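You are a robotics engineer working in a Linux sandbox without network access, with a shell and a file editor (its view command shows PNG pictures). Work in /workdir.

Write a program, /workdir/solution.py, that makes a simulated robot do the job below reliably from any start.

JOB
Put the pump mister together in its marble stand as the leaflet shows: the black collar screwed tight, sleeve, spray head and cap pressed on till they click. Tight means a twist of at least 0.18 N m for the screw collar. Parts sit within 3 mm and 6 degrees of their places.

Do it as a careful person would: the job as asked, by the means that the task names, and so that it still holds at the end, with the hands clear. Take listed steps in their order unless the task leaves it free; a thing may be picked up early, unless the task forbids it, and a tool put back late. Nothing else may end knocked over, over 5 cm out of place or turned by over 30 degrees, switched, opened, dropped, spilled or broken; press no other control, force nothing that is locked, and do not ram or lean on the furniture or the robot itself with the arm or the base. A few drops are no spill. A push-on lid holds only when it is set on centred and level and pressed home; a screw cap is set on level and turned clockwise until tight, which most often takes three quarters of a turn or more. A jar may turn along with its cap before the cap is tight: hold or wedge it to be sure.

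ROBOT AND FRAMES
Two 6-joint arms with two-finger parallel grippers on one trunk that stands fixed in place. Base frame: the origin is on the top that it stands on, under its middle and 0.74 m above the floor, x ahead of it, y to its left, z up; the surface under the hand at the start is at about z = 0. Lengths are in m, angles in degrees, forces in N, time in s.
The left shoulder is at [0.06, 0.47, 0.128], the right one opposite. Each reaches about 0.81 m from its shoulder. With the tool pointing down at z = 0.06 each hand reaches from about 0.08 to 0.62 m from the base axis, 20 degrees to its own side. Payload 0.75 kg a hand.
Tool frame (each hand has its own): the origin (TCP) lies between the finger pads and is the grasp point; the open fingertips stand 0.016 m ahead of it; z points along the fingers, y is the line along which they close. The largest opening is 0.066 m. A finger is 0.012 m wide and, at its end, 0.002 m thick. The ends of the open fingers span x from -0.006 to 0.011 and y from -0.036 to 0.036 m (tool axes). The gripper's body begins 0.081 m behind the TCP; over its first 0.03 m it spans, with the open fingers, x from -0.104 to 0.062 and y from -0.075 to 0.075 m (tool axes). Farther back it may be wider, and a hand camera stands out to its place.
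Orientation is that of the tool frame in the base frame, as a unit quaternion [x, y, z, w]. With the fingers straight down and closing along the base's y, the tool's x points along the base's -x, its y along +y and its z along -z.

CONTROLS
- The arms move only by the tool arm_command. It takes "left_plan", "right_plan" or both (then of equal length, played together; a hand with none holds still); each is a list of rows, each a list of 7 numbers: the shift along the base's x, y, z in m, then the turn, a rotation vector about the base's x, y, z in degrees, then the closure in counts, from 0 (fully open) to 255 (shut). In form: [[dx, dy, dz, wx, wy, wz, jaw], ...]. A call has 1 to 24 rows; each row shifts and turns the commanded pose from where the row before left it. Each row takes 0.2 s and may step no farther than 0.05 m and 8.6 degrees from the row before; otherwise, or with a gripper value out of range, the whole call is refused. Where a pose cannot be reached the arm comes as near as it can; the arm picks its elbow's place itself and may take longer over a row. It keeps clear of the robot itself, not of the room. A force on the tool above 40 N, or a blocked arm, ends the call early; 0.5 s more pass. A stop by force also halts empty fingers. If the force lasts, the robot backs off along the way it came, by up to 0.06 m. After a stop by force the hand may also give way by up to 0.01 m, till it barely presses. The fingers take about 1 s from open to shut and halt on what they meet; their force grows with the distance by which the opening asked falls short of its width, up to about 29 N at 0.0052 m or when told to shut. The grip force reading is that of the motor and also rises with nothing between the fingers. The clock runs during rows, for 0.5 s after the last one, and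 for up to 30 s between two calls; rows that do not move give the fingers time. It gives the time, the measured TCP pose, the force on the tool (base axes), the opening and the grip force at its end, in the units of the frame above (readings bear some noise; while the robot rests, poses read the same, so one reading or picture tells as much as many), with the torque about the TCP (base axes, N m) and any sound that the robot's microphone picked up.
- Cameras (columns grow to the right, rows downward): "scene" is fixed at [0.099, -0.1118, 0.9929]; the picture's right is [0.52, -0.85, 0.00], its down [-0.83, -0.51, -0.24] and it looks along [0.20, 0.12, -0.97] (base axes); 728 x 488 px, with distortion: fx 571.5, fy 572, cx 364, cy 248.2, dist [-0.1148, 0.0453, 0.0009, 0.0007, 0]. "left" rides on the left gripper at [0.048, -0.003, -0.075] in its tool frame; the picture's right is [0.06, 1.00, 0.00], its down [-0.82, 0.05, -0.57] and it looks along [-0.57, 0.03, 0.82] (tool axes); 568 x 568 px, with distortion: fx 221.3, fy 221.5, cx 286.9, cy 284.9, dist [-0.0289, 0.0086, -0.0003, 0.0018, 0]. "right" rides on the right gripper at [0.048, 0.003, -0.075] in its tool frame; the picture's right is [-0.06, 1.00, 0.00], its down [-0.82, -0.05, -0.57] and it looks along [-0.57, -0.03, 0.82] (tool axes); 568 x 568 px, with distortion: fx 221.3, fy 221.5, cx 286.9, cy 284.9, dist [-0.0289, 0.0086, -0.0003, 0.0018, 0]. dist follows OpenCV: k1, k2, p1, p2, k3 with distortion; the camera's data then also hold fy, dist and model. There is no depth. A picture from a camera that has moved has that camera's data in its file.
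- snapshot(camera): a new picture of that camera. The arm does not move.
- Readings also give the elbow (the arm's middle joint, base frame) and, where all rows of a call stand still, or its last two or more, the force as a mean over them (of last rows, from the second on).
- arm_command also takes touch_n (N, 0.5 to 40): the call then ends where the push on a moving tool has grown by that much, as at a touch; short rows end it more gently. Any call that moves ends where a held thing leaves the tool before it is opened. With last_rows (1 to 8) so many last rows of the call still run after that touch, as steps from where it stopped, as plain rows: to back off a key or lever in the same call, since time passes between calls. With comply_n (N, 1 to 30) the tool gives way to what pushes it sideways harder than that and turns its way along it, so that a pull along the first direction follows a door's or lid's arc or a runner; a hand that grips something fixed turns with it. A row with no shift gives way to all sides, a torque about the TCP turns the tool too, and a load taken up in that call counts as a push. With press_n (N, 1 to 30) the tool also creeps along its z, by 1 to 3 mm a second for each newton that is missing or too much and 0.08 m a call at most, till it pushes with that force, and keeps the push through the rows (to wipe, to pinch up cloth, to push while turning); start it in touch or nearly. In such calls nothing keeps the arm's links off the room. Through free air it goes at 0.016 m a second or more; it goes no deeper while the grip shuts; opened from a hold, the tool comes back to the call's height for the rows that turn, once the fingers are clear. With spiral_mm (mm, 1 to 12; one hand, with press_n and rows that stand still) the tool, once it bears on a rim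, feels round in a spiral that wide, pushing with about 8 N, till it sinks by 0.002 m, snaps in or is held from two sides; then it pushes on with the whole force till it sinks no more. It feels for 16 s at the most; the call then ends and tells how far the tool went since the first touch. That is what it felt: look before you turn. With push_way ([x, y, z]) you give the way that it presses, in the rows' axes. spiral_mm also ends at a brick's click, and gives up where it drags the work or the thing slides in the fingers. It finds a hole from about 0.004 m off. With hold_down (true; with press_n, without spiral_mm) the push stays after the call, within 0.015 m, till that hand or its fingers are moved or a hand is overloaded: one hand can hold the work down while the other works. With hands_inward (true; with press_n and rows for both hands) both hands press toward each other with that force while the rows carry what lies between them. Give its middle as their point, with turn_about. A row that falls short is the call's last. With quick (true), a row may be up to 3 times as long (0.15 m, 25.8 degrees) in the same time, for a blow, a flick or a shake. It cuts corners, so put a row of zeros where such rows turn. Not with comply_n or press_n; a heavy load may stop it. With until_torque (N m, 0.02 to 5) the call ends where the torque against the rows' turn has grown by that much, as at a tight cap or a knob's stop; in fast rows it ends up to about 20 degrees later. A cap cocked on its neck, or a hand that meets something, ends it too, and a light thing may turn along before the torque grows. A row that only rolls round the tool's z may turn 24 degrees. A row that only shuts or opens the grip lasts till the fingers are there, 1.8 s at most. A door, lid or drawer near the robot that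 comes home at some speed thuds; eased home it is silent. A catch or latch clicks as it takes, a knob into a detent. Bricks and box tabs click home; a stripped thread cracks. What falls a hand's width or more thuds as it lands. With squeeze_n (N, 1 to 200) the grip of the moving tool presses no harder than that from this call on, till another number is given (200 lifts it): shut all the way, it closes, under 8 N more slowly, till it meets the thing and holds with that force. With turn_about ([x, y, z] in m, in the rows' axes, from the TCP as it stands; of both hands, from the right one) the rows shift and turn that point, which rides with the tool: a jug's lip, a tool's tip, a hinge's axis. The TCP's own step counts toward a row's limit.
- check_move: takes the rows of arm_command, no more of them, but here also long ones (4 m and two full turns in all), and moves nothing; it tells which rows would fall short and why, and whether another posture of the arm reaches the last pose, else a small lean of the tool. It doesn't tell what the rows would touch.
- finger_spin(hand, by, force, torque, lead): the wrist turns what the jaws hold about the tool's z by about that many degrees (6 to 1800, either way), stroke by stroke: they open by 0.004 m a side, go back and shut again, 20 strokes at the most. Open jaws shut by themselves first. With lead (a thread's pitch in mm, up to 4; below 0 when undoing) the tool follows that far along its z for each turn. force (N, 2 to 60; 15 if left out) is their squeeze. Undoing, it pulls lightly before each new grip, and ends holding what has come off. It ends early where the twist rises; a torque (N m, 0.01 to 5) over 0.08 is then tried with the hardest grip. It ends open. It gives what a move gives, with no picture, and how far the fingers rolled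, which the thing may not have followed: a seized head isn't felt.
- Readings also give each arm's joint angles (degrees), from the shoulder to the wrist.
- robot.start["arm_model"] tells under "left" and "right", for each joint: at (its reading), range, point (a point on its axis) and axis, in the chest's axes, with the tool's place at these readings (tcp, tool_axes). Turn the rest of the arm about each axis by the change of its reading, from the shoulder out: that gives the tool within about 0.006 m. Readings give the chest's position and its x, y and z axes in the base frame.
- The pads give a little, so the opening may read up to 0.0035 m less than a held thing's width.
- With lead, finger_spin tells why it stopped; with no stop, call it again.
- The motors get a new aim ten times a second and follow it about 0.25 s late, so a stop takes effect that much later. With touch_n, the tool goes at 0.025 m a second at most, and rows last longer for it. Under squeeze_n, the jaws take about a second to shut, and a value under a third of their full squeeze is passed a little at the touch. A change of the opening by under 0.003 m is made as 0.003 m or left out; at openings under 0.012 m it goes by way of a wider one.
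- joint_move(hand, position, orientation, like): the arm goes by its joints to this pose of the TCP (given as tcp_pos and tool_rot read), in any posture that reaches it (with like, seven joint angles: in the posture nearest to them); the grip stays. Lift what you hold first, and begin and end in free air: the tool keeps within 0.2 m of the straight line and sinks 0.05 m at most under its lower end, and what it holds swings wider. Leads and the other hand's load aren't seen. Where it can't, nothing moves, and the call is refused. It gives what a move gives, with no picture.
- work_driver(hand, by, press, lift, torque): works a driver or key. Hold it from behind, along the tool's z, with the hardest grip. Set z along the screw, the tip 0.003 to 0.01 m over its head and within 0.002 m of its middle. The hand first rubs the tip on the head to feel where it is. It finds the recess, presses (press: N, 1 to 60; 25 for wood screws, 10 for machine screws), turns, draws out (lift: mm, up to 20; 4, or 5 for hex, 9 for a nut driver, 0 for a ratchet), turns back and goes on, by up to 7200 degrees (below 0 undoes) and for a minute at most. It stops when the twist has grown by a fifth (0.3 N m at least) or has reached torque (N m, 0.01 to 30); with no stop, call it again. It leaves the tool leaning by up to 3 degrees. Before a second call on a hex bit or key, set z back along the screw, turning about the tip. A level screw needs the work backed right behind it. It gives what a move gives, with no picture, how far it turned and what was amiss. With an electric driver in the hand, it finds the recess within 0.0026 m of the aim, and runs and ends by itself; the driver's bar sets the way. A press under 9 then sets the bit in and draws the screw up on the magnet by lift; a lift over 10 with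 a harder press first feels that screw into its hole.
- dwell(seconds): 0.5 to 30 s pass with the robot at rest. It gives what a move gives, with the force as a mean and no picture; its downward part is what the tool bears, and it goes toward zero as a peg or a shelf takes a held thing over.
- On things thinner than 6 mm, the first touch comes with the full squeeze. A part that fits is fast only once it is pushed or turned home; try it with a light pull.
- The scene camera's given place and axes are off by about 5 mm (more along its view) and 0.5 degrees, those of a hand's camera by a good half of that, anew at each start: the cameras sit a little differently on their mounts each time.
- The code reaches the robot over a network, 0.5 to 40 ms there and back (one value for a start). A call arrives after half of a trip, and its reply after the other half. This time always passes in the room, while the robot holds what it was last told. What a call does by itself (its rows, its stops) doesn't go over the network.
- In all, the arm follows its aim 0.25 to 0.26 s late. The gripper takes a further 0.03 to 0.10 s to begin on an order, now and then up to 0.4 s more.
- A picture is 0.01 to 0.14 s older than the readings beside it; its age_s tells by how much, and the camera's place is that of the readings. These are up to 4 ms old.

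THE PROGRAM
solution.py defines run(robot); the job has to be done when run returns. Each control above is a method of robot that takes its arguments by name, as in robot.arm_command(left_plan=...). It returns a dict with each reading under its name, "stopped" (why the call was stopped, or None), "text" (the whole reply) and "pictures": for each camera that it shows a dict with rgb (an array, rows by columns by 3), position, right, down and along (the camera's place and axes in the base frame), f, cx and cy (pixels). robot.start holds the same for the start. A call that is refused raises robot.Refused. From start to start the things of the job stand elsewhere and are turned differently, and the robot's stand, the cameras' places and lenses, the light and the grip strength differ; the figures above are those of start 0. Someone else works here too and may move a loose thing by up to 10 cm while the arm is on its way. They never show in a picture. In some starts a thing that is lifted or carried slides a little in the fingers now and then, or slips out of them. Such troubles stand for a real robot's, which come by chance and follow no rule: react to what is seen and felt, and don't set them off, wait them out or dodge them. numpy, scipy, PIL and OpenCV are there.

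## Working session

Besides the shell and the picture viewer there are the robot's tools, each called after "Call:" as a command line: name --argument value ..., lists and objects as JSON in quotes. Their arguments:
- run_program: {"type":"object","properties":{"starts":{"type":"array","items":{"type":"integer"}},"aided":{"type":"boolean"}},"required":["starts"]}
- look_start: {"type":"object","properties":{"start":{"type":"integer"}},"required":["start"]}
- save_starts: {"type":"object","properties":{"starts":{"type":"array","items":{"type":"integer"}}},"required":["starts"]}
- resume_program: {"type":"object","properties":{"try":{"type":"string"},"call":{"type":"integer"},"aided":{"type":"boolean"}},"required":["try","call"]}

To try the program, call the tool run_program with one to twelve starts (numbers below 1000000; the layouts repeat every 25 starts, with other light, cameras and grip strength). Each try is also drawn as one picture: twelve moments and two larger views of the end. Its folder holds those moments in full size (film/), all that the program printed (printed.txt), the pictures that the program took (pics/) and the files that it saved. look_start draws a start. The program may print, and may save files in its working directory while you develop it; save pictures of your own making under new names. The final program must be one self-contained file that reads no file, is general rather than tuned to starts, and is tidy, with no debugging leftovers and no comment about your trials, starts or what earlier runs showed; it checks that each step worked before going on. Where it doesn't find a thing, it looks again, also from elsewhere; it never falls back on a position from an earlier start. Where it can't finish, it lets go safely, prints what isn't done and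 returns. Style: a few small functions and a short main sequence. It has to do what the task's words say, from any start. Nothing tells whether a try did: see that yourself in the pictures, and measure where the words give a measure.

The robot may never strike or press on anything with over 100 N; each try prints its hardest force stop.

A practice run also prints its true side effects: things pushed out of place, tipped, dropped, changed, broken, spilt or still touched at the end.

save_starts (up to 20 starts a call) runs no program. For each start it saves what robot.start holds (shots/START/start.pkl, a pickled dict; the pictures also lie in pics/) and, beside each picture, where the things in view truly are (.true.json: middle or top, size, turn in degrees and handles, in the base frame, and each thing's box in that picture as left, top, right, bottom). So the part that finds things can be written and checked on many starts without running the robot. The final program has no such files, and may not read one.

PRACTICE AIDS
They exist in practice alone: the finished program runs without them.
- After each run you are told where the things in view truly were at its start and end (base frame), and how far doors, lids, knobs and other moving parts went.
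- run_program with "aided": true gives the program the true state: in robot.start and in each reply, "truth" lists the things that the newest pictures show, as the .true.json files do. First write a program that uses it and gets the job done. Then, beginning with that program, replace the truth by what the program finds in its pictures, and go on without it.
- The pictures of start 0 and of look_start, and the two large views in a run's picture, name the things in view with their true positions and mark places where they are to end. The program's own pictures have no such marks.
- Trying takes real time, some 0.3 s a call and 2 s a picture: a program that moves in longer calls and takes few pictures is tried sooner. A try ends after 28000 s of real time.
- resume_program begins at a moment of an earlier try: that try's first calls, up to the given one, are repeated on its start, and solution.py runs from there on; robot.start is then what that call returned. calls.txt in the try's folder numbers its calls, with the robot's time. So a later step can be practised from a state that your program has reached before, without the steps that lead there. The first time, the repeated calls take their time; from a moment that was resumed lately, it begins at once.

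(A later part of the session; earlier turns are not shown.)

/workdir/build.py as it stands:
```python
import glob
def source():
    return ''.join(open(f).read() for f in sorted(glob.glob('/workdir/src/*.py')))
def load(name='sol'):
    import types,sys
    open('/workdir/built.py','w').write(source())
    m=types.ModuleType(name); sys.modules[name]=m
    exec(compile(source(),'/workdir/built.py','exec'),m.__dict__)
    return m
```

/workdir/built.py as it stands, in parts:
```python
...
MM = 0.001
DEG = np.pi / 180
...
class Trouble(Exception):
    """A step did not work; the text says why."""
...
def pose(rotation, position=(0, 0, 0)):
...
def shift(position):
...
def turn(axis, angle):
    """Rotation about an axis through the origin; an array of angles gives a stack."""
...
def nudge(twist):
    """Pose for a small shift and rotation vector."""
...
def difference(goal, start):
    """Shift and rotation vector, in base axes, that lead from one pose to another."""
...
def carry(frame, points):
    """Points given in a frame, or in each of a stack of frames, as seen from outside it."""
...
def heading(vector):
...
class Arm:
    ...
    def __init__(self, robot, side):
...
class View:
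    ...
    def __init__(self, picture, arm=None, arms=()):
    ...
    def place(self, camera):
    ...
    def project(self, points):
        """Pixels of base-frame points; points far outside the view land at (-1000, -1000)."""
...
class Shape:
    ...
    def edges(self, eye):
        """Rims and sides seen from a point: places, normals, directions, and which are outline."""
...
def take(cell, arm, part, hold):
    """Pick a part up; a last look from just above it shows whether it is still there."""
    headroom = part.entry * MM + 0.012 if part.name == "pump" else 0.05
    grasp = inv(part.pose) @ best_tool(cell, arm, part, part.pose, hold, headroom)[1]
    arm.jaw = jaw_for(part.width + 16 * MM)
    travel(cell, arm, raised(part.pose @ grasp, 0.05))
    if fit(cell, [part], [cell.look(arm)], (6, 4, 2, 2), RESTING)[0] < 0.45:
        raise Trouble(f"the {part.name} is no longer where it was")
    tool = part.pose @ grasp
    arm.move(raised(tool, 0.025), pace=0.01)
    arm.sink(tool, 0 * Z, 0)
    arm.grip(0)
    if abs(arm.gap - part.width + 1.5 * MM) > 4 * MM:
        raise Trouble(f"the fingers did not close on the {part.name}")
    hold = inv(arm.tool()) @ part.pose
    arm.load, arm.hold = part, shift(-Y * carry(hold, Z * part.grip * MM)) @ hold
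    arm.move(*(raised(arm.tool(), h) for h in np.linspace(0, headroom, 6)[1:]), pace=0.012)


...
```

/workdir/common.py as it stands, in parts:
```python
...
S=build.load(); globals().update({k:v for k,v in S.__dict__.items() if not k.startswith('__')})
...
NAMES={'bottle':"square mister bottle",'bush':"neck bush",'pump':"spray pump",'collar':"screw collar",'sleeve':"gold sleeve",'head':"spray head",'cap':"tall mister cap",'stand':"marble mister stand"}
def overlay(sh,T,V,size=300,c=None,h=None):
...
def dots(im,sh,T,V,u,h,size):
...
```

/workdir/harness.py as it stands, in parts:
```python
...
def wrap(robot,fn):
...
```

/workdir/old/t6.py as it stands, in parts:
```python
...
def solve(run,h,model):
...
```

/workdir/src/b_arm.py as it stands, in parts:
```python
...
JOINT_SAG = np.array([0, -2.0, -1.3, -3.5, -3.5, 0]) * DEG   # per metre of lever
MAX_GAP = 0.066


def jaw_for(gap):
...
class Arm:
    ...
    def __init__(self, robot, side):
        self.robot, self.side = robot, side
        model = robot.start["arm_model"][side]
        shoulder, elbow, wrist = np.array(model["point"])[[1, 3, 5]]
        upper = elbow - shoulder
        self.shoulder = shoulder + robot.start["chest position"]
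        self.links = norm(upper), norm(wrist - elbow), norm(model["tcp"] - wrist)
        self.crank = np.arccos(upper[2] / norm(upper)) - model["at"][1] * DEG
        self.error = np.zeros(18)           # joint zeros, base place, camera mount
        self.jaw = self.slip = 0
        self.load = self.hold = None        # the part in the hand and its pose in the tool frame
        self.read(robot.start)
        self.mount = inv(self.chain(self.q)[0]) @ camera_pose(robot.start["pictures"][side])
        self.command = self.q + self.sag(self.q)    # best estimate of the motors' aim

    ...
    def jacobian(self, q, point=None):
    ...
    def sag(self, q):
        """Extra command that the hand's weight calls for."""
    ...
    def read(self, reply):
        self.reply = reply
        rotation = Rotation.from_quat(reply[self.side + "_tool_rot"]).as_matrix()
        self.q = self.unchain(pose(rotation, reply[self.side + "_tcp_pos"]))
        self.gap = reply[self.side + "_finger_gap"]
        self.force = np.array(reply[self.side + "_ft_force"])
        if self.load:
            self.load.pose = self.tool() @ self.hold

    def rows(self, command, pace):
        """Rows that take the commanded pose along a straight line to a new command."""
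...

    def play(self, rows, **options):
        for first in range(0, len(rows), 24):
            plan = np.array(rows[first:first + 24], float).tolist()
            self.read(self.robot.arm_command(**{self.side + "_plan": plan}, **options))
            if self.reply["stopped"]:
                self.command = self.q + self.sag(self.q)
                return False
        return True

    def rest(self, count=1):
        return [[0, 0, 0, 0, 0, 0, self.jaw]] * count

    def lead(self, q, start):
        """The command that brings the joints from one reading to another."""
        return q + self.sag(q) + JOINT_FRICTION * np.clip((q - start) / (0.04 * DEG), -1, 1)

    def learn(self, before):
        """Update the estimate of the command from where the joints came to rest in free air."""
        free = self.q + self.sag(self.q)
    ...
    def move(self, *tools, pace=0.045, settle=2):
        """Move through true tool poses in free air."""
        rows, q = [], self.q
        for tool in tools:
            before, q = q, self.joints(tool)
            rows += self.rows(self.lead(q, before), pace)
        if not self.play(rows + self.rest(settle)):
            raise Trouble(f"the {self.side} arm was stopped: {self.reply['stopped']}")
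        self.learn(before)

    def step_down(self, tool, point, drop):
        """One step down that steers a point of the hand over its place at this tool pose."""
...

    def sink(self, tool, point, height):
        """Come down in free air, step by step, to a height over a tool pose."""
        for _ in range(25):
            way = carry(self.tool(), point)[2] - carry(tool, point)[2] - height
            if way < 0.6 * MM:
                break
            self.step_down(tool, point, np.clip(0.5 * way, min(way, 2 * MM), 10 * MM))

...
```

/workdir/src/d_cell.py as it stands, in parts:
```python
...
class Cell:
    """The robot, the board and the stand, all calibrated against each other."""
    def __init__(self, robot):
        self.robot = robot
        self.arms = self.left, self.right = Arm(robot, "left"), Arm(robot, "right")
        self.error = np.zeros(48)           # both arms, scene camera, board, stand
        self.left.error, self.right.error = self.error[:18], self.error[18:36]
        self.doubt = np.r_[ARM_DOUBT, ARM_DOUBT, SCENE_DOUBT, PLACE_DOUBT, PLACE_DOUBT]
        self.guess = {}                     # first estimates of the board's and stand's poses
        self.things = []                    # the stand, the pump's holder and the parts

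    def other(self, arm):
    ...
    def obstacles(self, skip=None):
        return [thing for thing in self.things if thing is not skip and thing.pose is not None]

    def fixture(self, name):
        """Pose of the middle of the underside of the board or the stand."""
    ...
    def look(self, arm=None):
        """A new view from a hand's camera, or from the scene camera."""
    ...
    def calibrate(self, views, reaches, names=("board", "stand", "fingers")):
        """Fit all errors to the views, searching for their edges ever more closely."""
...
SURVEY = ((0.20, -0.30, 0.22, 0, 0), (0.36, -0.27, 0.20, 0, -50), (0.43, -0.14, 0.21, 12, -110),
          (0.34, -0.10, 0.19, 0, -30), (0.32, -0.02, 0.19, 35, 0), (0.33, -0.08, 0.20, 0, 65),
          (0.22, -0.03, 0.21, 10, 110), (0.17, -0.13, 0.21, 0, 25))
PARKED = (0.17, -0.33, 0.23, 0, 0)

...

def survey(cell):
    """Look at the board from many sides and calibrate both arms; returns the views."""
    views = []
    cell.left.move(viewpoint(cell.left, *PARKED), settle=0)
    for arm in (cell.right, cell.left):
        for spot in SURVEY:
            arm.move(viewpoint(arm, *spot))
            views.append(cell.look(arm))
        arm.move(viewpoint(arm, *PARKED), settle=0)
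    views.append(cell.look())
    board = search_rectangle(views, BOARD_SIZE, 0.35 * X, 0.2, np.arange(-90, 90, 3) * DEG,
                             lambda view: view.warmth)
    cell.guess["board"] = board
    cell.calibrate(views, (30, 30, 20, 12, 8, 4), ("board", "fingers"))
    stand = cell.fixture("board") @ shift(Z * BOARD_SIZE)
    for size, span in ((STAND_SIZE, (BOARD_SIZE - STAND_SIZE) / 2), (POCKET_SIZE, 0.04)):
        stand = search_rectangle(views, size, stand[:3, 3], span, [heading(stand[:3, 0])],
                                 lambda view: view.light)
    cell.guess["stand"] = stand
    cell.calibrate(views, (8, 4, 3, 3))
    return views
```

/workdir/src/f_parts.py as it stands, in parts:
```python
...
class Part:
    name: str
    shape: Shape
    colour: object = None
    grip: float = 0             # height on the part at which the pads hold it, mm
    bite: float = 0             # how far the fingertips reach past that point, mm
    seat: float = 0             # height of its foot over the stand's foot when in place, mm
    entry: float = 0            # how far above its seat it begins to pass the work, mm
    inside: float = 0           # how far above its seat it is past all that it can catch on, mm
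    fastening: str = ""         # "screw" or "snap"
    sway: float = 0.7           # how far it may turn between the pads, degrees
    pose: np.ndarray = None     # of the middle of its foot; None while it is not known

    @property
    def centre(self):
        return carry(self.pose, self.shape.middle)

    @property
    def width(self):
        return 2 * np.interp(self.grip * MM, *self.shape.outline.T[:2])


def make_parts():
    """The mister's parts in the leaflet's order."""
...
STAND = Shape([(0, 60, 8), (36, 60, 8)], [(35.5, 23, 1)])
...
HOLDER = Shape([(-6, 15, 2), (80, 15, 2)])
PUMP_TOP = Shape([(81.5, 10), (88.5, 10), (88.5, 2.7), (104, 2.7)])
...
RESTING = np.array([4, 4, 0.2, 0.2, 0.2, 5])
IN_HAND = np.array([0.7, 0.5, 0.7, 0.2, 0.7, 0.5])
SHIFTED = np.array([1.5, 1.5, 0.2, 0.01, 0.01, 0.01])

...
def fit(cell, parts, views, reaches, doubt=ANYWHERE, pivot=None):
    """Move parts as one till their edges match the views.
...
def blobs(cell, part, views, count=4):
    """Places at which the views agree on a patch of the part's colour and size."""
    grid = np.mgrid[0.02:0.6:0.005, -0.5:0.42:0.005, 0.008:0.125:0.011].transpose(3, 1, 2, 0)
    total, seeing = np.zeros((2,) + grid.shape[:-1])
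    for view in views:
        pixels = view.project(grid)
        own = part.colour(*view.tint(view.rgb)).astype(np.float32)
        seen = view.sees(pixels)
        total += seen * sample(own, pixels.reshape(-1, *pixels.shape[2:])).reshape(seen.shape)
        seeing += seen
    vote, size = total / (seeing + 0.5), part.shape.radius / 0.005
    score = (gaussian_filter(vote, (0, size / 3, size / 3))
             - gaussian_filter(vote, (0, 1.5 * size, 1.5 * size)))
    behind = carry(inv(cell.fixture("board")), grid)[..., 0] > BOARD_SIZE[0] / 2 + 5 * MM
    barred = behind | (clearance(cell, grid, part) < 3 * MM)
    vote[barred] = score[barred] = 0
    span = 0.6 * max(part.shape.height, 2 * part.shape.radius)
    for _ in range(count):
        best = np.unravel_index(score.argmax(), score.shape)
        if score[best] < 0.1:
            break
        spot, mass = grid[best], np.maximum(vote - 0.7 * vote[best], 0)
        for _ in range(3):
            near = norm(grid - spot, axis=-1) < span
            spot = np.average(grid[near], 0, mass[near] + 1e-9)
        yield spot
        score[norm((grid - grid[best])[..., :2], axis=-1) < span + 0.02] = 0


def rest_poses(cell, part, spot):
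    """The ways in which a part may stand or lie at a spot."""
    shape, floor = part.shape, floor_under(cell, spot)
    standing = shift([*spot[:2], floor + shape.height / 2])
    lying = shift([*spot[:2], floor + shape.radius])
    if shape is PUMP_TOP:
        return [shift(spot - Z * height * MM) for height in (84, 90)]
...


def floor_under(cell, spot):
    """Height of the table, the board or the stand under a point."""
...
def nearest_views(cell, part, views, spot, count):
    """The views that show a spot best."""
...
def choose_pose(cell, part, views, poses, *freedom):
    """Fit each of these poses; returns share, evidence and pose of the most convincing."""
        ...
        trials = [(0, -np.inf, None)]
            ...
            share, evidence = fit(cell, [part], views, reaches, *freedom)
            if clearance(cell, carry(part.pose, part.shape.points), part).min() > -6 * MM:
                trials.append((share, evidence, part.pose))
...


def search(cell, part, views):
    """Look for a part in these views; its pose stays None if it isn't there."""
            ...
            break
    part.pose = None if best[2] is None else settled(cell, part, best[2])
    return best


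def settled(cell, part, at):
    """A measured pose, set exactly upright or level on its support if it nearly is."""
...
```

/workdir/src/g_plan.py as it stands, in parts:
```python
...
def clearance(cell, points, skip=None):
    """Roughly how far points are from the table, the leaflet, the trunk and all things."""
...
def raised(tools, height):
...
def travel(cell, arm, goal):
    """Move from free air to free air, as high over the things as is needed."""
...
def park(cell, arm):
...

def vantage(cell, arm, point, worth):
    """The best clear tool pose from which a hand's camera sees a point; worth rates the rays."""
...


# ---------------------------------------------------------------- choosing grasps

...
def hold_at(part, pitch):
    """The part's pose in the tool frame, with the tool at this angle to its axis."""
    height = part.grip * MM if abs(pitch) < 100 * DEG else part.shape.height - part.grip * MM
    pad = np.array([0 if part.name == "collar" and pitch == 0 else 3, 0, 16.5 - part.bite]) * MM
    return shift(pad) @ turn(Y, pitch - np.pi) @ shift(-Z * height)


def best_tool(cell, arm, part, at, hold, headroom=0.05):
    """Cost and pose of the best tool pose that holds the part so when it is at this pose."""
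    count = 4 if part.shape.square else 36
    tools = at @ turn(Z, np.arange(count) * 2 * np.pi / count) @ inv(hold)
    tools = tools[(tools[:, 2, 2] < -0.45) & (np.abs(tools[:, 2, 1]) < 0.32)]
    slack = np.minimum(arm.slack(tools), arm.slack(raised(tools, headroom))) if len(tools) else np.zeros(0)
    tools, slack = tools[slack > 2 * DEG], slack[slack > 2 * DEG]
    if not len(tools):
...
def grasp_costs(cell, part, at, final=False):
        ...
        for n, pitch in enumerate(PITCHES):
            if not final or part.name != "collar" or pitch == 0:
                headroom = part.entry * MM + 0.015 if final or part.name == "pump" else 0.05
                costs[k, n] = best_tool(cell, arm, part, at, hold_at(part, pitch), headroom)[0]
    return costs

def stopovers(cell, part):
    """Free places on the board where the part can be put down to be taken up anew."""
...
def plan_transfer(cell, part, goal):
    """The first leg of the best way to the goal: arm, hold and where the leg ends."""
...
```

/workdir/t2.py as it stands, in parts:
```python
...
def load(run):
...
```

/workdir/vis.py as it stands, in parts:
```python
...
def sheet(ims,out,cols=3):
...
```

View /workdir/runs/027_start5/film.png

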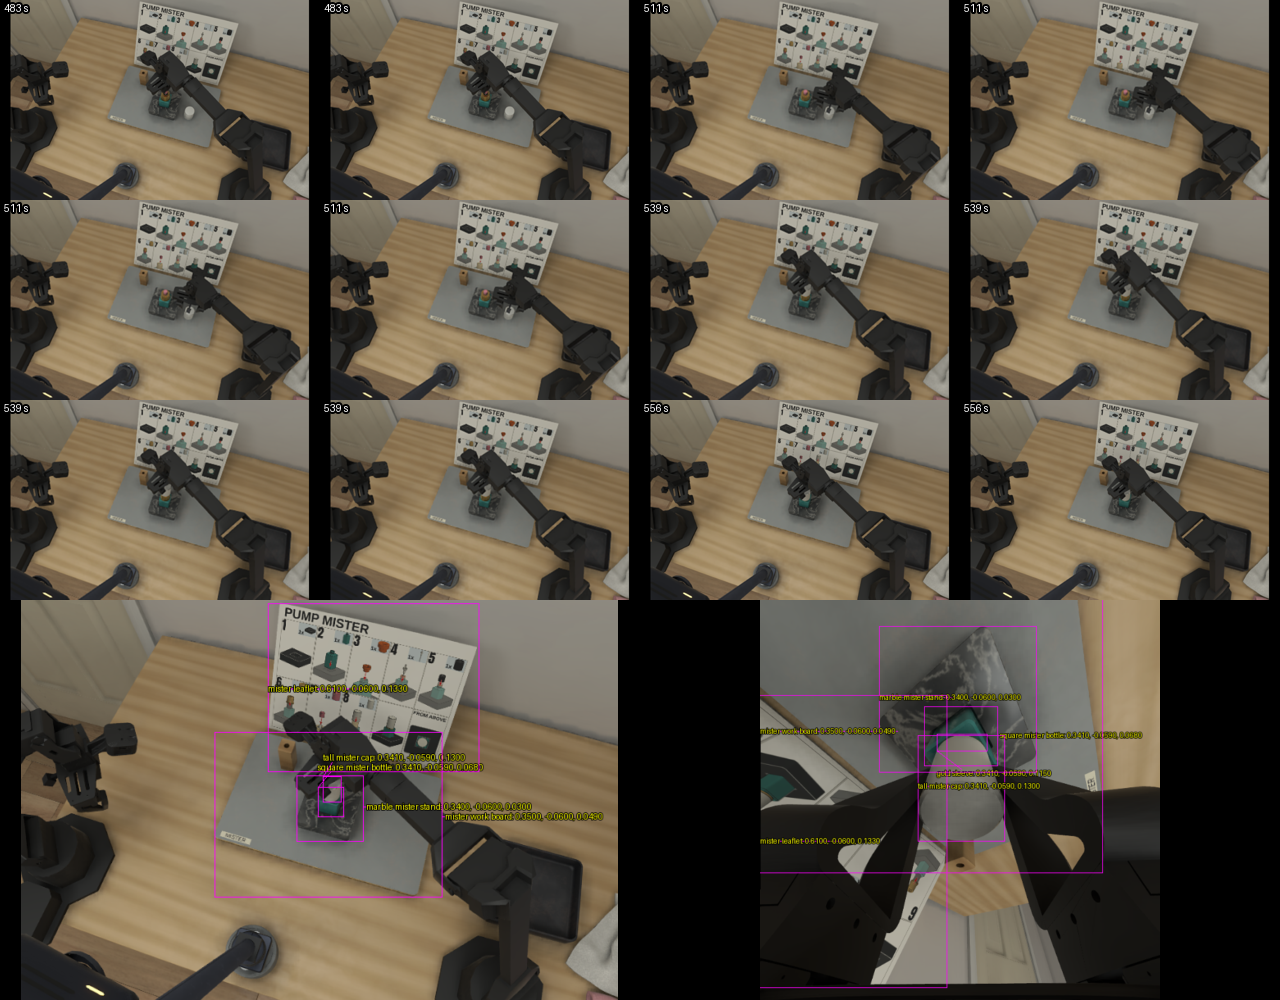

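```bash
cd /workdir && python3 - <<'E'
p='src/b_arm.py'; s=open(p).read()
s=s.replace("""        self.load = self.hold = None        # the part in the hand and its pose in the tool frame
""","""        self.load = self.hold = None        # the part in the hand and its pose in the tool frame
        self.clicked = False
""")
s=s.replace("""        self.force = np.array(reply[self.side + "_ft_force"])
""","""        self.push, self.twist = reply[self.side + "_ft_force"][2], reply[self.side + "_ft_torque"][2]
        self.clicked |= "snap" in reply.get("heard", "")
""")
i=s.index("    def play("); j=s.index("    def rest(")
s=s[:i]+'''    def play(self, rows, **options):
        """Play rows; returns False if a stop that the options ask for ends them early."""
        for first in range(0, len(rows), 24):
            plan = np.array(rows[first:first + 24], float).tolist()
            self.read(self.robot.arm_command(**{self.side + "_plan": plan}, **options))
            stop = self.reply["stopped"]
            if stop:
                self.command = self.q + self.sag(self.q)
            if self.load and self.gap < 0.4 * self.load.width:
                lost, self.load = self.load, None
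                raise Trouble(f"the {lost.name} slipped out of the fingers")
            if stop and not options:
                raise Trouble(f"the {self.side} arm was {stop}")
            if stop:
                return False
        return True

'''+s[j:]
s=s.replace("""        if not self.play(rows + self.rest(settle)):
            raise Trouble(f"the {self.side} arm was stopped: {self.reply['stopped']}")
""","""        self.play(rows + self.rest(settle))
""")
i=s.index("    def sink(")
s=s[:i]+'''    def sink(self, tool, point, height, stride=10 * MM):
        """Come down step by step to a height over a tool pose; returns False at a touch."""
        for _ in range(50):
            level = carry(self.tool(), point)[2]
            way = level - carry(tool, point)[2] - height
            if way < 0.6 * MM:
                return True
            drop = np.clip(0.5 * way, min(way, 2 * MM), stride)
            self.step_down(tool, point, drop)
            if self.push > TOUCH and level - carry(self.tool(), point)[2] < drop / 2:
                break
        return False

    def relax(self):
        """End a push: the stop at the first change of force sets the aim back to the tool."""
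        rise = np.linalg.solve(self.jacobian(self.q), np.r_[8 * MM * Z, 0, 0, 0])
        self.play(self.rows(self.command + rise, 2 * MM), touch_n=1)

    def rise(self, height):
        """Go straight up."""
        start = self.tool()
        self.move(*(shift(Z * h) @ start for h in np.linspace(0, height, 6)[1:]), pace=0.012)

    def roll(self, angle, **options):
        return self.play(self.rows(self.command + np.r_[0, 0, 0, 0, 0, angle], 0.045), **options)

    def grip(self, gap):
        """Open or shut the fingers to this gap and wait for them."""
        self.jaw = jaw_for(gap)
        self.play(self.rest(3))
'''
s=s.replace("""MAX_GAP = 0.066
""","""MAX_GAP = 0.066
TOUCH = 8.0         # upward force, N, beyond what the joints' friction feigns
""")
open(p,'w').write(s)

p='src/f_parts.py'; s=open(p).read()
s=s.replace("""    pose: np.ndarray = None     # of the middle of its foot; None while it is not known
""","""    pose: np.ndarray = None     # of the middle of its foot; None while it is not known
    done: bool = False
""")
s=s.replace("""IN_HAND = np.array([0.7, 0.5, 0.7, 0.2, 0.7, 0.5])
""","""ON_WORK = np.array([0.5, 0.5, 4, 0.3, 0.3, 0.3])
""")
s=s.replace("if clearance(cell, carry(part.pose, part.shape.points), part).min() > -6 * MM:","if freedom or clearance(cell, carry(part.pose, part.shape.points), part).min() > -6 * MM:")
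s=s.replace("0.008:0.125:0.011]","0.008:0.17:0.011]")
s=s.replace("""    shape, floor = part.shape, floor_under(cell, spot)
    standing""","""    shape, floor = part.shape, floor_under(cell, spot)
    if spot[2] > floor + shape.height + 0.03:       # it has come to rest on the work
        floor = spot[2] - shape.height / 2
    standing""")
s=s.replace("""    part.pose = None if best[2] is None else settled(cell, part, best[2])
    return best
""","""    part.pose = None if best[2] is None else settled(cell, part, best[2])
    return best
""")
s+='''

def place_of(cell, part):
    return cell.fixture("stand") @ shift(Z * part.seat * MM)


def over_seat(cell, part):
    """How far a part is above its seat, in mm; infinite unless it is in line with it."""
    offset = carry(inv(place_of(cell, part)), part.pose[:3, 3]) / MM
    return offset[2] if norm(offset[:2]) < 9 and part.pose[2, 2] > 0.98 else np.inf


def seen_on_work(cell, part, views):
    """Whether the views show a part at or just above its seat; it is given the pose that fits."""
    poses = [shift(Z * height * MM) @ place_of(cell, part) for height in (0, 0.6 * part.inside)]
    return choose_pose(cell, part, views, poses, ON_WORK)[0] > 0.5


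def find_parts(cell, tour):
    """Survey the table and find all that is still loose, where it was last or elsewhere."""
    views = survey(cell, tour)
    cell.stand.pose = cell.fixture("stand")
    for part in cell.parts:
        if part.done:
            part.pose = place_of(cell, part)
        elif part.pose is not None:
            near = nearest_views(cell, part, views, carry(part.pose, Z * part.grip * MM), 4)
            if fit(cell, [part], near, (6, 4, 2, 2), RESTING)[0] < 0.6:
                part.pose = None
    if cell.holder.pose is None:
        top = Part("pump", PUMP_TOP, white)
        search(cell, top, views)
        if top.pose is not None:
            cell.holder.pose = cell.pump.pose = shift(top.pose[:3, 3])
    for part in cell.todo():
        if part.pose is None:
            near = nearest_views(cell, part, views, place_of(cell, part)[:3, 3], 4)
            if not (part is cell.todo()[0] and seen_on_work(cell, part, near)):
                search(cell, part, views)
'''
open(p,'w').write(s)

p='src/d_cell.py'; s=open(p).read()
s=s.replace("""        self.things = []                    # the stand, the pump's holder and the parts
""","""        self.parts = make_parts()
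        self.pump = self.parts[2]
        self.stand, self.holder = Part("stand", STAND, black), Part("holder", HOLDER)
""")
s=s.replace("""        return [thing for thing in self.things if thing is not skip and thing.pose is not None]
""","""        return [thing for thing in (self.stand, self.holder, *self.parts)
                if thing is not skip and thing.pose is not None]

    def todo(self):
        return [part for part in self.parts if not part.done]

    def work(self):
        \"\"\"What has been put together so far.\"\"\"
        return [part for part in self.parts if part.done] or [self.stand]
""")
s=s.replace("""PARKED = (0.17""","""FARTHER = ((0.12, -0.42, 0.22, 0, 0), (0.42, -0.40, 0.21, 0, 0), (0.46, -0.27, 0.21, 12, 60))
PARKED = (0.17""")
s=s.replace('''def survey(cell):
    """Look at the board from many sides and calibrate both arms; returns the views."""
    views = []
''','''def survey(cell, tour):
    """Look at the board from many sides, others on each tour, and calibrate; returns the views."""
    views, spots = [], np.array(FARTHER + SURVEY if tour else SURVEY)
    spots[:, 4] += 25 * np.sin(2.4 * tour)
''')
s=s.replace("        for spot in SURVEY:\n","        for spot in spots:\n")
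s=s.replace("""    cell.guess["board"] = board
""","""    cell.guess["board"], cell.error[42:] = board, 0
""")
s=s.replace("""    cell.calibrate(views, (8, 4, 3, 3))
    return views
""","""    cell.calibrate(views, (8, 4, 3, 3))
    return views[:-1]
""")
open(p,'w').write(s)

p='src/g_plan.py'; s=open(p).read()
i=s.index("def vantage"); j=s.index("# ---------------------------------------------------------------- choosing grasps")
s=s[:i]+s[j:]
open(p,'w').write(s)
E
cat > src/h_work.py <<'E'


# ---------------------------------------------------------------- handling

def grasp(cell, arm, part, hold, headroom):
    """Close the fingers on a part; a last look from just above shows whether it is still there."""
    part.pose = best_tool(cell, arm, part, part.pose, hold, headroom)[1] @ hold
    arm.jaw = jaw_for(part.width + 16 * MM)
    travel(cell, arm, raised(part.pose @ inv(hold), 0.05))
    if fit(cell, [part], [cell.look(arm)], (6, 4, 2, 2), RESTING)[0] < 0.45:
        raise Trouble(f"the {part.name} is no longer where it was")
    tool = part.pose @ inv(hold)
    arm.move(raised(tool, 0.025), pace=0.01)
    if not arm.sink(tool, 0 * Z, 0) and arm.tool()[2, 3] > tool[2, 3] + 3 * MM:
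        raise Trouble(f"the fingers met something on their way to the {part.name}")
    arm.grip(0)
    if abs(arm.gap - part.width + 1.5 * MM) > 4 * MM:
        raise Trouble(f"the fingers did not close on the {part.name}")
    hold = inv(arm.tool()) @ part.pose
    arm.load, arm.hold = part, shift(-Y * carry(hold, Z * part.grip * MM)) @ hold
    arm.clicked = False


def bring(cell, arm, at, height):
    """Carry the held part to a height over a pose, arriving from above."""
    tool = at @ inv(arm.hold)
    travel(cell, arm, raised(tool, height + 16 * MM))
    arm.move(raised(tool, height + 5 * MM), pace=0.01)
    arm.sink(tool, arm.hold[:3, 3], height)


def lower(arm, at):
    """Lower the held part toward a pose till it bears on something."""
    if arm.sink(at @ inv(arm.hold), arm.hold[:3, 3], -12 * MM, 3.5 * MM):
        raise Trouble(f"the {arm.load.name} met nothing where it should have come to rest")


def release(arm):
    """Let go of a part that stands by itself, and rise clear of it."""
    arm.relax()
    part, arm.load = arm.load, None
    arm.grip(part.width + 18 * MM)
    arm.rise(max(carry(part.pose, part.shape.points)[:, 2].max() - arm.tool()[2, 3], 0) + 0.032)


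def set_down(cell, arm, at):
    part = arm.load
    bring(cell, arm, at, 12 * MM)
    lower(arm, at)
    release(arm)
    part.pose = settled(cell, part, shift(np.r_[part.pose[:2, 3], at[2, 3]]) @ pose(at[:3, :3]))


def clear_hands(cell):
    """Put down whatever is held, open both hands and take them out of the way."""
    for arm in sorted(cell.arms, key=lambda arm: not arm.load):
        part = arm.load
        if part and over_seat(cell, part) < part.inside:
            release(arm)
        elif part:
            arm.relax()
            arm.rise(part.entry * MM + 0.01 if over_seat(cell, part) < part.entry else 0.02)
            ways = [best_tool(cell, arm, part, at, arm.hold) for at in stopovers(cell, part)]
            tool = min(ways, key=lambda way: way[0])[1]
            if tool is None:
                raise Trouble(f"there is no place to put the {part.name} down")
            set_down(cell, arm, tool @ arm.hold)
        elif arm.tool()[2, 3] < 0.18:
            arm.grip(arm.gap + 12 * MM)
            arm.rise(0.04)
        arm.jaw = jaw_for(MAX_GAP)
        park(cell, arm)


# ---------------------------------------------------------------- assembling

def look_at_work(cell, arm):
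    """A view from a hand, with its camera shifted so that the work matches its edges."""
    view, work = cell.look(arm), cell.work()
    poses = [thing.pose for thing in work]
    share, _ = fit(cell, work, [view], (8, 6, 4, 3, 2), SHIFTED, view.camera)
    view.place(poses[0] @ inv(work[0].pose) @ view.camera)
    for thing, known in zip(work, poses):
        thing.pose = known
    if share < 0.3:
        raise Trouble(f"the {work[-1].name} is not in its place")
    return view


def measure_hold(cell, arm):
    """Measure, against the work below it, how a part sits in the hand."""
    part, view = arm.load, look_at_work(cell, arm)
    pad, held = arm.tool() @ shift(Z * (16.5 - part.bite) * MM), part.pose
    for slides, sway in (((0,), part.sway), ((0, 3, 6, 10), 5)):
        poses = [raised(pad, -slide * MM) @ turn(Y, side * sway * DEG) @ inv(pad) @ held
                 for slide in slides for side in (0, -1, 1)]
        doubt = np.array([0.7, 0.5, 0.7, 0.2, sway, 0.5])
        if choose_pose(cell, part, [view], poses, doubt, pad)[0] > 0.55:
            arm.hold = inv(arm.tool()) @ part.pose
            return
    part.pose = held
    raise Trouble(f"the {part.name} does not sit in the hand as it should")


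def insert(cell, arm, goal):
    """Lower the held part into its place, feeling round for the fit wherever it catches."""
    part = arm.load
    for width in (3, 5, 7):
        bring(cell, arm, goal, (part.entry + 9) * MM)
        measure_hold(cell, arm)
        aim = goal
        for _ in range(3):
            lower(arm, aim)
            if over_seat(cell, part) < part.inside or arm.clicked:
                return
            if arm.play(arm.rest(3), spiral_mm=width, press_n=8, push_way=[0, 0, -1]):
                break
            aim = shift((part.pose - goal)[:3, 3] * (1, 1, 0)) @ goal
        if over_seat(cell, part) < part.inside or arm.clicked:
            return
        arm.relax()
        arm.rise((part.entry + 15 - min(over_seat(cell, part), part.entry)) * MM)
    raise Trouble(f"the {part.name} does not go into its place")


def press_home(arm):
    """Push the held part straight down till it clicks."""
    start = arm.tool()
    for _ in range(16):
        if arm.clicked:
            return
        if arm.push > 33 or arm.tool()[2, 3] < start[2, 3] - 10 * MM:
            break
        arm.step_down(start, arm.hold[:3, 3], 3 * MM)
    raise Trouble(f"the {arm.load.name} did not click")


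def screw_tight(arm):
    """Turn the held part clockwise, stroke by stroke, till the wrist reads a firm twist."""
    for _ in range(14):
        if arm.q[5] > 120 * DEG:
            arm.grip(arm.load.width + 12 * MM)
            arm.roll(-160 * DEG - arm.q[5])
            arm.grip(0)
        if not arm.roll(min(160 * DEG - arm.q[5], 170 * DEG), until_torque=0.15):
            arm.roll(7 * DEG)
        if arm.twist > 0.29:
            return
    raise Trouble(f"the {arm.load.name} does not get tight")


def advance(cell, part):
    """Take a part one move further: to a place for a better grasp, or into the mister."""
    goal = place_of(cell, part)
    arm, hold, target = plan_transfer(cell, part, goal)
    park(cell, cell.other(arm))
    grasp(cell, arm, part, hold, headroom(cell, part, part.pose))
    if over_seat(cell, part) > part.inside:
        arm.rise(headroom(cell, part, part.pose))
        at = best_tool(cell, arm, part, target, hold, headroom(cell, part, target))[1] @ hold
        if target is not goal:
            return set_down(cell, arm, at)
        insert(cell, arm, at)
    if part.fastening == "screw":
        screw_tight(arm)
    elif part.fastening == "snap":
        press_home(arm)
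    release(arm)
    if not seen_on_work(cell, part, [look_at_work(cell, arm)]) or over_seat(cell, part) > 3:
        raise Trouble(f"the {part.name} is not seen on its seat")
    part.pose, part.done = goal, True


def run(robot):
    cell, tour, sure = Cell(robot), 0, False
    for _ in range(30):
        if not cell.todo() or tour > 8:
            break
        try:
            if not sure:
                if tour:
                    clear_hands(cell)
                tour += 1
                find_parts(cell, tour - 1)
            part, sure = cell.todo()[0], True
            if part.pose is None:
                raise Trouble(f"the {part.name} is not to be seen")
            advance(cell, part)
        except (Trouble, robot.Refused) as trouble:
            print(f"Looking again: {trouble}.")
            sure = False
    clear_hands(cell)
    print("Not done:", ", ".join(part.name for part in cell.todo()) or "nothing")
E
python3 - <<'E'
p='/workdir/src/g_plan.py'; s=open(p).read()
s=s.replace('''def best_tool(cell, arm, part, at, hold, headroom=0.05):
    """Cost and pose of the best tool pose that holds the part so when it is at this pose."""
''','''def headroom(cell, part, at):
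    """How far a part at this pose has to be lifted to be free."""
    sockets = place_of(cell, part), cell.holder.pose
    if any(each is not None and norm((at - each)[:2, 3]) < 0.01 for each in sockets):
        return part.entry * MM + 0.015
    return 0.05


def best_tool(cell, arm, part, at, hold):
    """Cost and pose of the best tool pose that holds the part so when it is at this pose."""
''')
s=s.replace("""    slack = np.minimum(arm.slack(tools), arm.slack(raised(tools, headroom))) if len(tools) else np.zeros(0)
""","""    above = raised(tools, headroom(cell, part, at))
    slack = np.minimum(arm.slack(tools), arm.slack(above)) if len(tools) else np.zeros(0)
""")
s=s.replace("""                headroom = part.entry * MM + 0.015 if final or part.name == "pump" else 0.05
                costs[k, n] = best_tool(cell, arm, part, at, hold_at(part, pitch), headroom)[0]
""","""                costs[k, n] = best_tool(cell, arm, part, at, hold_at(part, pitch))[0]
""")
s=s.replace("""if not final or part.name != "collar" or pitch == 0:""","""if not final or part.fastening != "screw" or pitch == 0:""")
s=s.replace("""0 if part.name == "collar" and pitch == 0""","""0 if part.fastening == "screw" and pitch == 0""")
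open(p,'w').write(s)
p='/workdir/src/h_work.py'; s=open(p).read()
s=s.replace("def grasp(cell, arm, part, hold, headroom):","def grasp(cell, arm, part, hold):").replace("part.pose, hold, headroom)[1]","part.pose, hold)[1]")
s=s.replace("grasp(cell, arm, part, hold, headroom(cell, part, part.pose))","grasp(cell, arm, part, hold)").replace("target, hold, headroom(cell, part, target))[1]","target, hold)[1]")
open(p,'w').write(s)
E
cat t7.py t4.py
```

```text
from common import *
from tab import truth
KEY=dict(zip([p.name for p in make_parts()],NAMES.values()))
st=pickle.load(open('shots/0/start.pkl','rb'))
class Fake: start=st
def world(s):
    c=Cell(Fake); c.guess=dict(board=shift([.35,-.06,0]),stand=shift([.34,-.06,.012])); parts=make_parts()
    for a in c.arms: a.q=a.joints(viewpoint(a,*PARKED))
    c.things=[Part('stand',STAND,black,pose=c.fixture('stand')),Part('holder',HOLDER,pose=shift([.425,.065,.018]))]+parts
    T={}
    for k in (s,s+25):
        if k<40: T={**truth(k),**T}
    for p in parts:
        t=T.get(KEY[p.name])
        if t is None: p.pose=None; continue
        yaw=t['yaw']*DEG+(np.random.default_rng(s).uniform(0,6.3) if t['tilt']==90 and p.name!='bottle' else 0)
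        if p.name=='bottle' and t['tilt']==90 and s in(3,7): yaw=heading(np.array(t['centre']))+np.pi
        if 0<t['tilt']<30: yaw=np.pi/2
        p.pose=shift(t['centre'])@turn(Z,yaw)@turn(Y,t['tilt']*DEG)@shift(-p.shape.middle)
    return c,parts
if __name__=='__main__':
  for s in (map(int,sys.argv[1:]) if sys.argv[1:] else range(25)):
    c,parts=world(s); out=[]; t0=time.time()
    for p in parts:
        goal=c.fixture('stand')@shift(Z*p.seat*MM); txt=''
        for _ in range(4):
            if p.pose is None: txt='?'; break
            try: arm,hold,at=plan_transfer(c,p,goal)
            except Trouble as e: txt+='FAIL'; break
            c1,t1=best_tool(c,arm,p,p.pose,hold); c2,t2=best_tool(c,arm,p,at,hold,0.01)
            txt+=f"{arm.side[0].upper()}{np.arctan2(-hold[0,2],-hold[2,2])/DEG:.0f}({c1:.1f},{c2:.1f})"; p.pose=at
            if at is goal: break
        p.pose=goal; out.append(txt)
    print(s,' '.join(out),round(time.time()-t0),flush=True)
from common import *
KEY=dict(zip([p.name for p in make_parts()],NAMES.values()))
ims=[]
for run in (SURVEYS if len(sys.argv)<2 else [r for r in SURVEYS if r.split('start')[1] in sys.argv[1:]]):
    r=harness.Replay(run); c=Cell(r); views=survey(c)[:16]; B=c.fixture('board'); parts=make_parts()
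    c.things=[Part('stand',STAND,black,pose=c.fixture('stand'))]+parts
    top=Part('pump',PUMP_TOP,white); b0=search(c,top,views)
    if top.pose is not None: c.things.append(Part('holder',HOLDER,pose=shift(top.pose[:3,3]))); parts[2].pose=top.pose
    for p in parts:
        t0=time.time(); b=search(c,p,views) if p.name!='pump' else b0; t=r.truth[KEY[p.name]]
        if p.pose is None: print(run[-8:],p.name,'NOT FOUND'); continue
        e=(carry(inv(B),p.centre)+[.35,-.06,0]-t['centre'])*1000; tilt=np.arccos(p.pose[2,2])/DEG
        print(run[-8:],f'{p.name:11s} {b[0]:.2f} {b[1]:5.0f}',e,round(tilt),t['tilt'],round(time.time()-t0,1),'BAD' if norm(e)>3 or abs(tilt-t['tilt'])>6 else '')
```

```bash
cd /workdir && python3 - <<'E'
p='/workdir/src/h_work.py'; s=open(p).read()
i=s.index("def run(robot):")
s=s[:i]+'''def assemble(cell):
    """Work through the parts in order; after any mishap, clear the hands and look again."""
    for _ in range(30):
        if not cell.todo() or (cell.tours > 7 and not cell.known):
            break
        try:
            if not cell.known:
                if cell.tours:
                    clear_hands(cell)
                find_parts(cell)
            advance(cell, cell.todo()[0])
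        except (Trouble, cell.robot.Refused) as trouble:
            print(f"Looking again, because {trouble}.")
            cell.known = False


def run(robot):
    cell = Cell(robot)
    try:
        assemble(cell)
    finally:
        clear_hands(cell)
        print("Not done:", ", ".join(part.name for part in cell.todo()) or "nothing")
'''
s=s.replace('''    goal = place_of(cell, part)
    arm, hold, target''','''    if part.pose is None:
        raise Trouble(f"the {part.name} is not to be seen")
    goal = place_of(cell, part)
    arm, hold, target''')
open(p,'w').write(s)
p='/workdir/src/f_parts.py'; s=open(p).read()
s=s.replace("def find_parts(cell, tour):","def find_parts(cell):").replace("    views = survey(cell, tour)\n    cell.stand.pose = cell.fixture(\"stand\")","    views = survey(cell)\n    cell.stand.pose, cell.known = cell.fixture(\"stand\"), True")
open(p,'w').write(s)
p='/workdir/src/d_cell.py'; s=open(p).read()
s=s.replace("def survey(cell, tour):","def survey(cell):").replace("""FARTHER + SURVEY if tour else SURVEY)
    spots[:, 4] += 25 * np.sin(2.4 * tour)
""","""FARTHER + SURVEY if cell.tours else SURVEY)
    spots[:, 4] += 25 * np.sin(2.4 * cell.tours)
    cell.tours += 1
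""")
s=s.replace("""        self.parts = make_parts()
""","""        self.tours, self.known = 0, False   # surveys made, and whether the last one still holds
        self.parts = make_parts()
""")
open(p,'w').write(s)
E
cat > trace.py <<'E'
"""dev tracing of the built solution"""
from common import *
import functools
CELL=[None]
def n(): c=CELL[0]; return len(c.robot.log)-1+getattr(c,'off',0)
def truth(part):
    t=CELL[0].robot.truth.get(NAMES[part.name.split()[-1]]); 
    return '' if not t else f"| T {[round(x*1000) for x in t['centre']]} foot {round(t['foot_top_z'][0]*1000)} tilt {t['tilt']}"
def state(arm):
    c=CELL[0]; p=arm.load
    if not p: return f'F {arm.push} gap {arm.gap*1000:.1f}'
    return f'{p.name} off {(p.pose-place_of(c,p))[:3,3]/MM} lean {p.pose[:2,2]/DEG} F {arm.push} gap {arm.gap*1000:.1f}'+(' CLICK' if arm.clicked else '')
def save(cell,tag):
    for a in cell.arms: a.reply={k:v for k,v in a.reply.items() if k!='pictures'}
    cell.at=n(); pickle.dump(cell,open(f'ck_{cell.at}.pkl','wb'))
def restore(robot,path):
    cell=pickle.load(open(path,'rb')); cell.robot=robot; cell.off=cell.at
    cell.left.error, cell.right.error = cell.error[:18], cell.error[18:36]
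    for a in cell.arms: a.robot=robot
    for t,new in zip(cell.parts,make_parts()):
        for k,v in vars(new).items():
            if k not in('pose','done'): setattr(t,k,v)
    CELL[0]=cell; return cell
def hook(name,after=None,before=None,owner=None):
    owner=owner or S; f=getattr(owner,name)
    @functools.wraps(f)
    def g(*a,**k):
        b=before(*a,**k) if before else None
        r=f(*a,**k)
        if after: after(r,b,*a,**k)
        return r
    setattr(owner,name,g)
LAST={}
def shot(tag,part,views,work=()):
    ims=[]
    for v in views:
        c=carry(part.pose,Z*(part.shape.height/2 if part.name!='pump' else .05)); u=np.round(v.project(c)); h=int(221*max(.035,part.shape.radius*2.4,part.shape.height*.55)/norm(c-v.eye))
        im=overlay(part.shape,part.pose,v,400,c,h)
        for t in work: dots(im,t.shape,t.pose,v,u,h,400)
        ims+=[im]
    if hasattr(CELL[0].robot,'_r'): vis.sheet(ims,f'v{n():03d}_{tag}.png',len(ims))
def install():
    hook('__init__',after=lambda r,b,c,robot: CELL.__setitem__(0,c),owner=Cell)
    hook('fit',after=lambda r,b,cell,parts,views,*a: LAST.update(fit=r,views=views,parts=parts))
    hook('choose_pose',after=lambda r,b,*a: LAST.update(choose=r))
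    def found(r,b,cell):
        print(n(),'found, tour',cell.tours,'stand',cell.stand.pose[:2,3]/MM,round(heading(cell.stand.pose[:3,0])/DEG,1))
        for p in cell.todo(): print('    ',p.name,None if p.pose is None else (p.centre/MM).round(0),None if p.pose is None else round(np.arccos(p.pose[2,2].clip(-1,1))/DEG),truth(p))
    hook('find_parts',after=found,before=lambda cell: cell.tours and save(cell,''))
    hook('advance',before=lambda cell,part: (save(cell,''),print(n(),'== advance',part.name,'clock',cell.right.reply['clock'])))
    hook('plan_transfer',after=lambda r,b,cell,part,goal: print('    plan',r[0].side,'pitch',round(np.arctan2(-r[1][0,2],-r[1][2,2])/DEG),'goal' if r[2] is goal else f'stopover {r[2][:3,3]/MM} up {r[2][2,2]:.0f}'))
    hook('grasp',before=lambda c,a,p,h: p.centre,after=lambda r,b,c,a,p,h: print(n(),'grasp share %.2f'%LAST['fit'][0],'moved',(p.centre-b)/MM,'hold err',(carry(a.hold,Z*p.grip*MM)-carry(h,Z*p.grip*MM))/MM,'gap',round(a.gap*1000,1),'grip',a.reply[a.side+'_finger_force']))
    def work(r,b,c,a): LAST.update(anchor=LAST['fit'][0],view=r,shift=(r.eye-(r.tool@a.mount@nudge(a.error[12:]))[:3,3])/MM)
    hook('look_at_work',after=work)
    def meas(r,b,c,a):
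        d=difference(a.load.pose,b); print(n(),'measured %.2f anchor %.2f'%(LAST['choose'][0],LAST['anchor']),LAST['shift'],'d',d[:3]/MM,d[3:]/DEG,state(a),truth(a.load)); shot('m',a.load,[LAST['view']],c.work())
    hook('measure_hold',before=lambda c,a: a.load.pose,after=meas)
    def low(r,b,a,at):
        f=[x[2][a.side+'_ft_force'][2] for x in a.robot.log[b:]]; print(n(),'lowered',state(a),'steps',len(f),'free max',max(f[:-3] or [0]))
    hook('lower',before=lambda a,at: len(a.robot.log),after=low)
    def play(r,b,a,rows,**o):
        if 'spiral_mm' in o: print(n(),'SPIRAL',o['spiral_mm'],state(a),a.reply['stopped'] and a.reply['stopped'][30:90],[v for k,v in a.reply.items() if 'went' in k])
        if 'until_torque' in o: LAST['turned']=LAST.get('turned',0)+(a.q[5]-b)/DEG
        if a.reply.get('heard') not in(None,'snap'): print(n(),'HEARD',a.reply['heard'])
    hook('play',before=lambda a,*r,**o: a.q[5],after=play,owner=Arm)
    hook('press_home',after=lambda r,b,a: print(n(),'pressed',state(a)))
    hook('screw_tight',after=lambda r,b,a: print(n(),'tight',a.twist,'turned',round(LAST.pop('turned',0)),state(a)))
    def seen(r,b,c,p,views):
        print(n(),'seen',r,'%.2f'%LAST['choose'][0],'anchor %.2f'%LAST.get('anchor',0),(p.pose-place_of(c,p))[:3,3]/MM if p.pose is not None else None,truth(p))
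        if p.pose is not None: shot('s',p,views,c.work())
    hook('seen_on_work',after=seen)
    hook('set_down',before=lambda c,a,at: a.load,after=lambda r,b,c,a,at: print(n(),'set down',b.centre/MM))
    def tr(self,*a):
        Exception.__init__(self,*a); print(n(),'TROUBLE',a[0],'| last fit %.2f choose %.2f'%(LAST.get('fit',[0])[0],LAST.get('choose',[0])[0]))
        try: shot('t',LAST['parts'][-1],LAST['views'])
        except Exception: pass
    Trouble.__init__=tr
def go(robot,ck=None):
    install()
    def main(robot):
        if ck is None: return S.run(robot)
        cell=restore(robot,ck); S.assemble(cell); S.clear_hands(cell)
    harness.wrap(robot,main)
E
mv trace.py tracer.py
cat > solution.py <<'E'
import sys; sys.path.insert(0,'/workdir')
import tracer
def run(robot): tracer.go(robot)
E
sed -i "s#open('/workdir/built.py','w').write(source())#open('/workdir/built.py','w').write(source()) if open('/workdir/built.py').read()!=source() else None#" build.py
python3 -c "import tracer" && ls -la runs/027_start5/log.pkl && df -h /workdir | tail -1 && free -m
```

```text
-rw-r--r-- 1 agent agent 6934206 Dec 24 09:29 runs/027_start5/log.pkl
/dev/vda        252G  2.6G   79G   4% /
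               total        used        free      shared  buff/cache   available
Mem:            3984         372        3555          13         277        3612
Swap:              0           0           0
```

Call:
run_program --starts '[0,1,3,11]' --aided true

```text
start 0: the program ran to its end; ended at 788 s after 474 calls; force stops 0; side effects: none; picture: runs/028_start0/film.png
truly, at the start (base frame, m): square mister bottle middle [0.207, 0.105, 0.056], turned -157.0 degrees; neck bush middle [0.46, 0.159, 0.02], turned 52.0 degrees; spray pump middle [0.425, 0.065, 0.07], turned 90.0 degrees; screw collar middle [0.215, -0.268, 0.027], turned 134.0 degrees; gold sleeve middle [0.439, -0.011, 0.03], turned -76.0 degrees; spray head middle [0.223, -0.028, 0.02], turned 119.0 degrees; tall mister cap middle [0.342, -0.179, 0.041], turned 119.0 degrees; marble mister stand middle [0.34, -0.06, 0.03], turned -90.0 degrees; mister work board middle [0.35, -0.06, 0.049], turned -90.0 degrees; mister leaflet middle [0.609, -0.074, 0.133], turned -90.0 degrees; black sock tray middle [0.285, -0.525, 0.018], turned -90.0 degrees
truly, at the end (base frame, m): square mister bottle middle [0.34, -0.06, 0.069], turned 180.0 degrees; neck bush middle [0.34, -0.06, 0.111], turned 30.0 degrees; spray pump middle [0.255, -0.033, 0.019], turned 28.0 degrees; screw collar middle [0.215, -0.268, 0.027], turned 134.0 degrees; gold sleeve middle [0.439, -0.011, 0.03], turned -76.0 degrees; spray head middle [0.223, -0.028, 0.02], turned 119.0 degrees; tall mister cap middle [0.342, -0.179, 0.041], turned 119.0 degrees; black sock tray middle [0.285, -0.525, 0.018], turned -90.0 degrees; marble mister stand middle [0.34, -0.06, 0.03], turned -90.0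 degrees; mister work board middle [0.35, -0.06, 0.049], turned -90.0 degrees

start 1: the program ran to its end; ended at 1024 s after 652 calls; force stops 0; side effects: none; picture: runs/028_start1/film.png
truly, at the start (base frame, m): square mister bottle middle [0.214, 0.062, 0.056], turned -13.0 degrees; neck bush middle [0.482, 0.107, 0.02], turned 78.0 degrees; spray pump middle [0.425, 0.065, 0.07], turned 90.0 degrees; screw collar middle [0.228, -0.25, 0.027], turned 67.0 degrees; gold sleeve middle [0.448, -0.108, 0.03], turned 97.0 degrees; spray head middle [0.215, -0.029, 0.02], turned 151.0 degrees; tall mister cap middle [0.47, -0.036, 0.041], turned -106.0 degrees; marble mister stand middle [0.34, -0.06, 0.03], turned -90.0 degrees; mister work board middle [0.35, -0.06, 0.049], turned -90.0 degrees; mister leaflet middle [0.61, -0.06, 0.133], turned -90.0 degrees
truly, at the end (base frame, m): square mister bottle middle [0.34, -0.06, 0.069], turned 0.0 degrees; neck bush middle [0.255, 0.002, 0.02], turned 24.0 degrees; spray pump middle [0.425, 0.065, 0.07], turned 90.0 degrees; screw collar middle [0.228, -0.25, 0.027], turned 67.0 degrees; gold sleeve middle [0.448, -0.108, 0.03], turned 97.0 degrees; spray head middle [0.215, -0.029, 0.02], turned 151.0 degrees; tall mister cap middle [0.47, -0.036, 0.041], turned -106.0 degrees; black sock tray middle [0.285, -0.525, 0.018], turned -90.0 degrees; marble mister stand middle [0.34, -0.06, 0.03], turned -90.0 degrees; mister work board middle [0.35, -0.06, 0.049], turned -90.0 degrees

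start 3: the program ran to its end; ended at 874 s after 523 calls; force stops 0; side effects: none; picture: runs/028_start3/film.png
truly, at the start (base frame, m): square mister bottle middle [0.15, 0.066, 0.022], turned 24.0 degrees; neck bush middle [0.466, 0.049, 0.02], turned -65.0 degrees; spray pump middle [0.425, 0.065, 0.07], turned 90.0 degrees; screw collar middle [0.165, -0.227, 0.015], turned -85.0 degrees; gold sleeve middle [0.359, -0.162, 0.03], turned -6.0 degrees; spray head middle [0.269, -0.218, 0.02], turned -54.0 degrees; tall mister cap middle [0.445, -0.18, 0.041], turned -155.0 degrees; marble mister stand middle [0.34, -0.06, 0.03], turned -90.0 degrees; mister work board middle [0.35, -0.06, 0.049], turned -90.0 degrees; mister leaflet middle [0.61, -0.06, 0.133], turned -90.0 degrees; black sock tray middle [0.285, -0.525, 0.018], turned -90.0 degrees
truly, at the end (base frame, m): square mister bottle middle [0.34, -0.059, 0.069], turned 0.0 degrees; neck bush middle [0.341, -0.059, 0.111], turned -105.0 degrees; spray pump middle [0.218, -0.051, 0.019], turned 150.0 degrees; screw collar middle [0.165, -0.227, 0.015], turned -85.0 degrees; gold sleeve middle [0.359, -0.162, 0.03], turned -6.0 degrees; spray head middle [0.269, -0.218, 0.02], turned -54.0 degrees; tall mister cap middle [0.445, -0.18, 0.041], turned -155.0 degrees; black sock tray middle [0.285, -0.525, 0.018], turned -90.0 degrees; marble mister stand middle [0.34, -0.06, 0.03], turned -90.0 degrees; mister work board middle [0.35, -0.06, 0.049], turned -90.0 degrees

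start 11: the program ran to its end; ended at 855 s after 499 calls; force stops 0; side effects: none; picture: runs/028_start11/film.png
truly, at the start (base frame, m): square mister bottle middle [0.234, 0.156, 0.056], turned 123.0 degrees; neck bush middle [0.479, -0.155, 0.02], turned -178.0 degrees; spray pump middle [0.425, 0.065, 0.07], turned 90.0 degrees; screw collar middle [0.329, -0.334, 0.014], turned 178.0 degrees; gold sleeve middle [0.455, -0.08, 0.03], turned 34.0 degrees; spray head middle [0.164, -0.057, 0.008], turned 155.0 degrees; tall mister cap middle [0.39, -0.202, 0.041], turned -11.0 degrees; marble mister stand middle [0.34, -0.06, 0.03], turned -90.0 degrees; mister work board middle [0.35, -0.06, 0.049], turned -90.0 degrees; mister leaflet middle [0.608, -0.069, 0.133], turned -90.0 degrees
truly, at the end (base frame, m): square mister bottle middle [0.341, -0.06, 0.069], turned 90.0 degrees; neck bush middle [0.34, -0.06, 0.111], turned 166.0 degrees; spray pump middle [0.286, 0.035, 0.019], turned 122.0 degrees; screw collar middle [0.329, -0.334, 0.014], turned 178.0 degrees; gold sleeve middle [0.455, -0.08, 0.03], turned 34.0 degrees; spray head middle [0.164, -0.057, 0.008], turned 155.0 degrees; tall mister cap middle [0.297, -0.18, 0.041], turned -19.0 degrees; black sock tray middle [0.285, -0.525, 0.018], turned -90.0 degrees; marble mister stand middle [0.34, -0.06, 0.03], turned -90.0 degrees; mister work board middle [0.35, -0.06, 0.049], turned -90.0 degrees
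```

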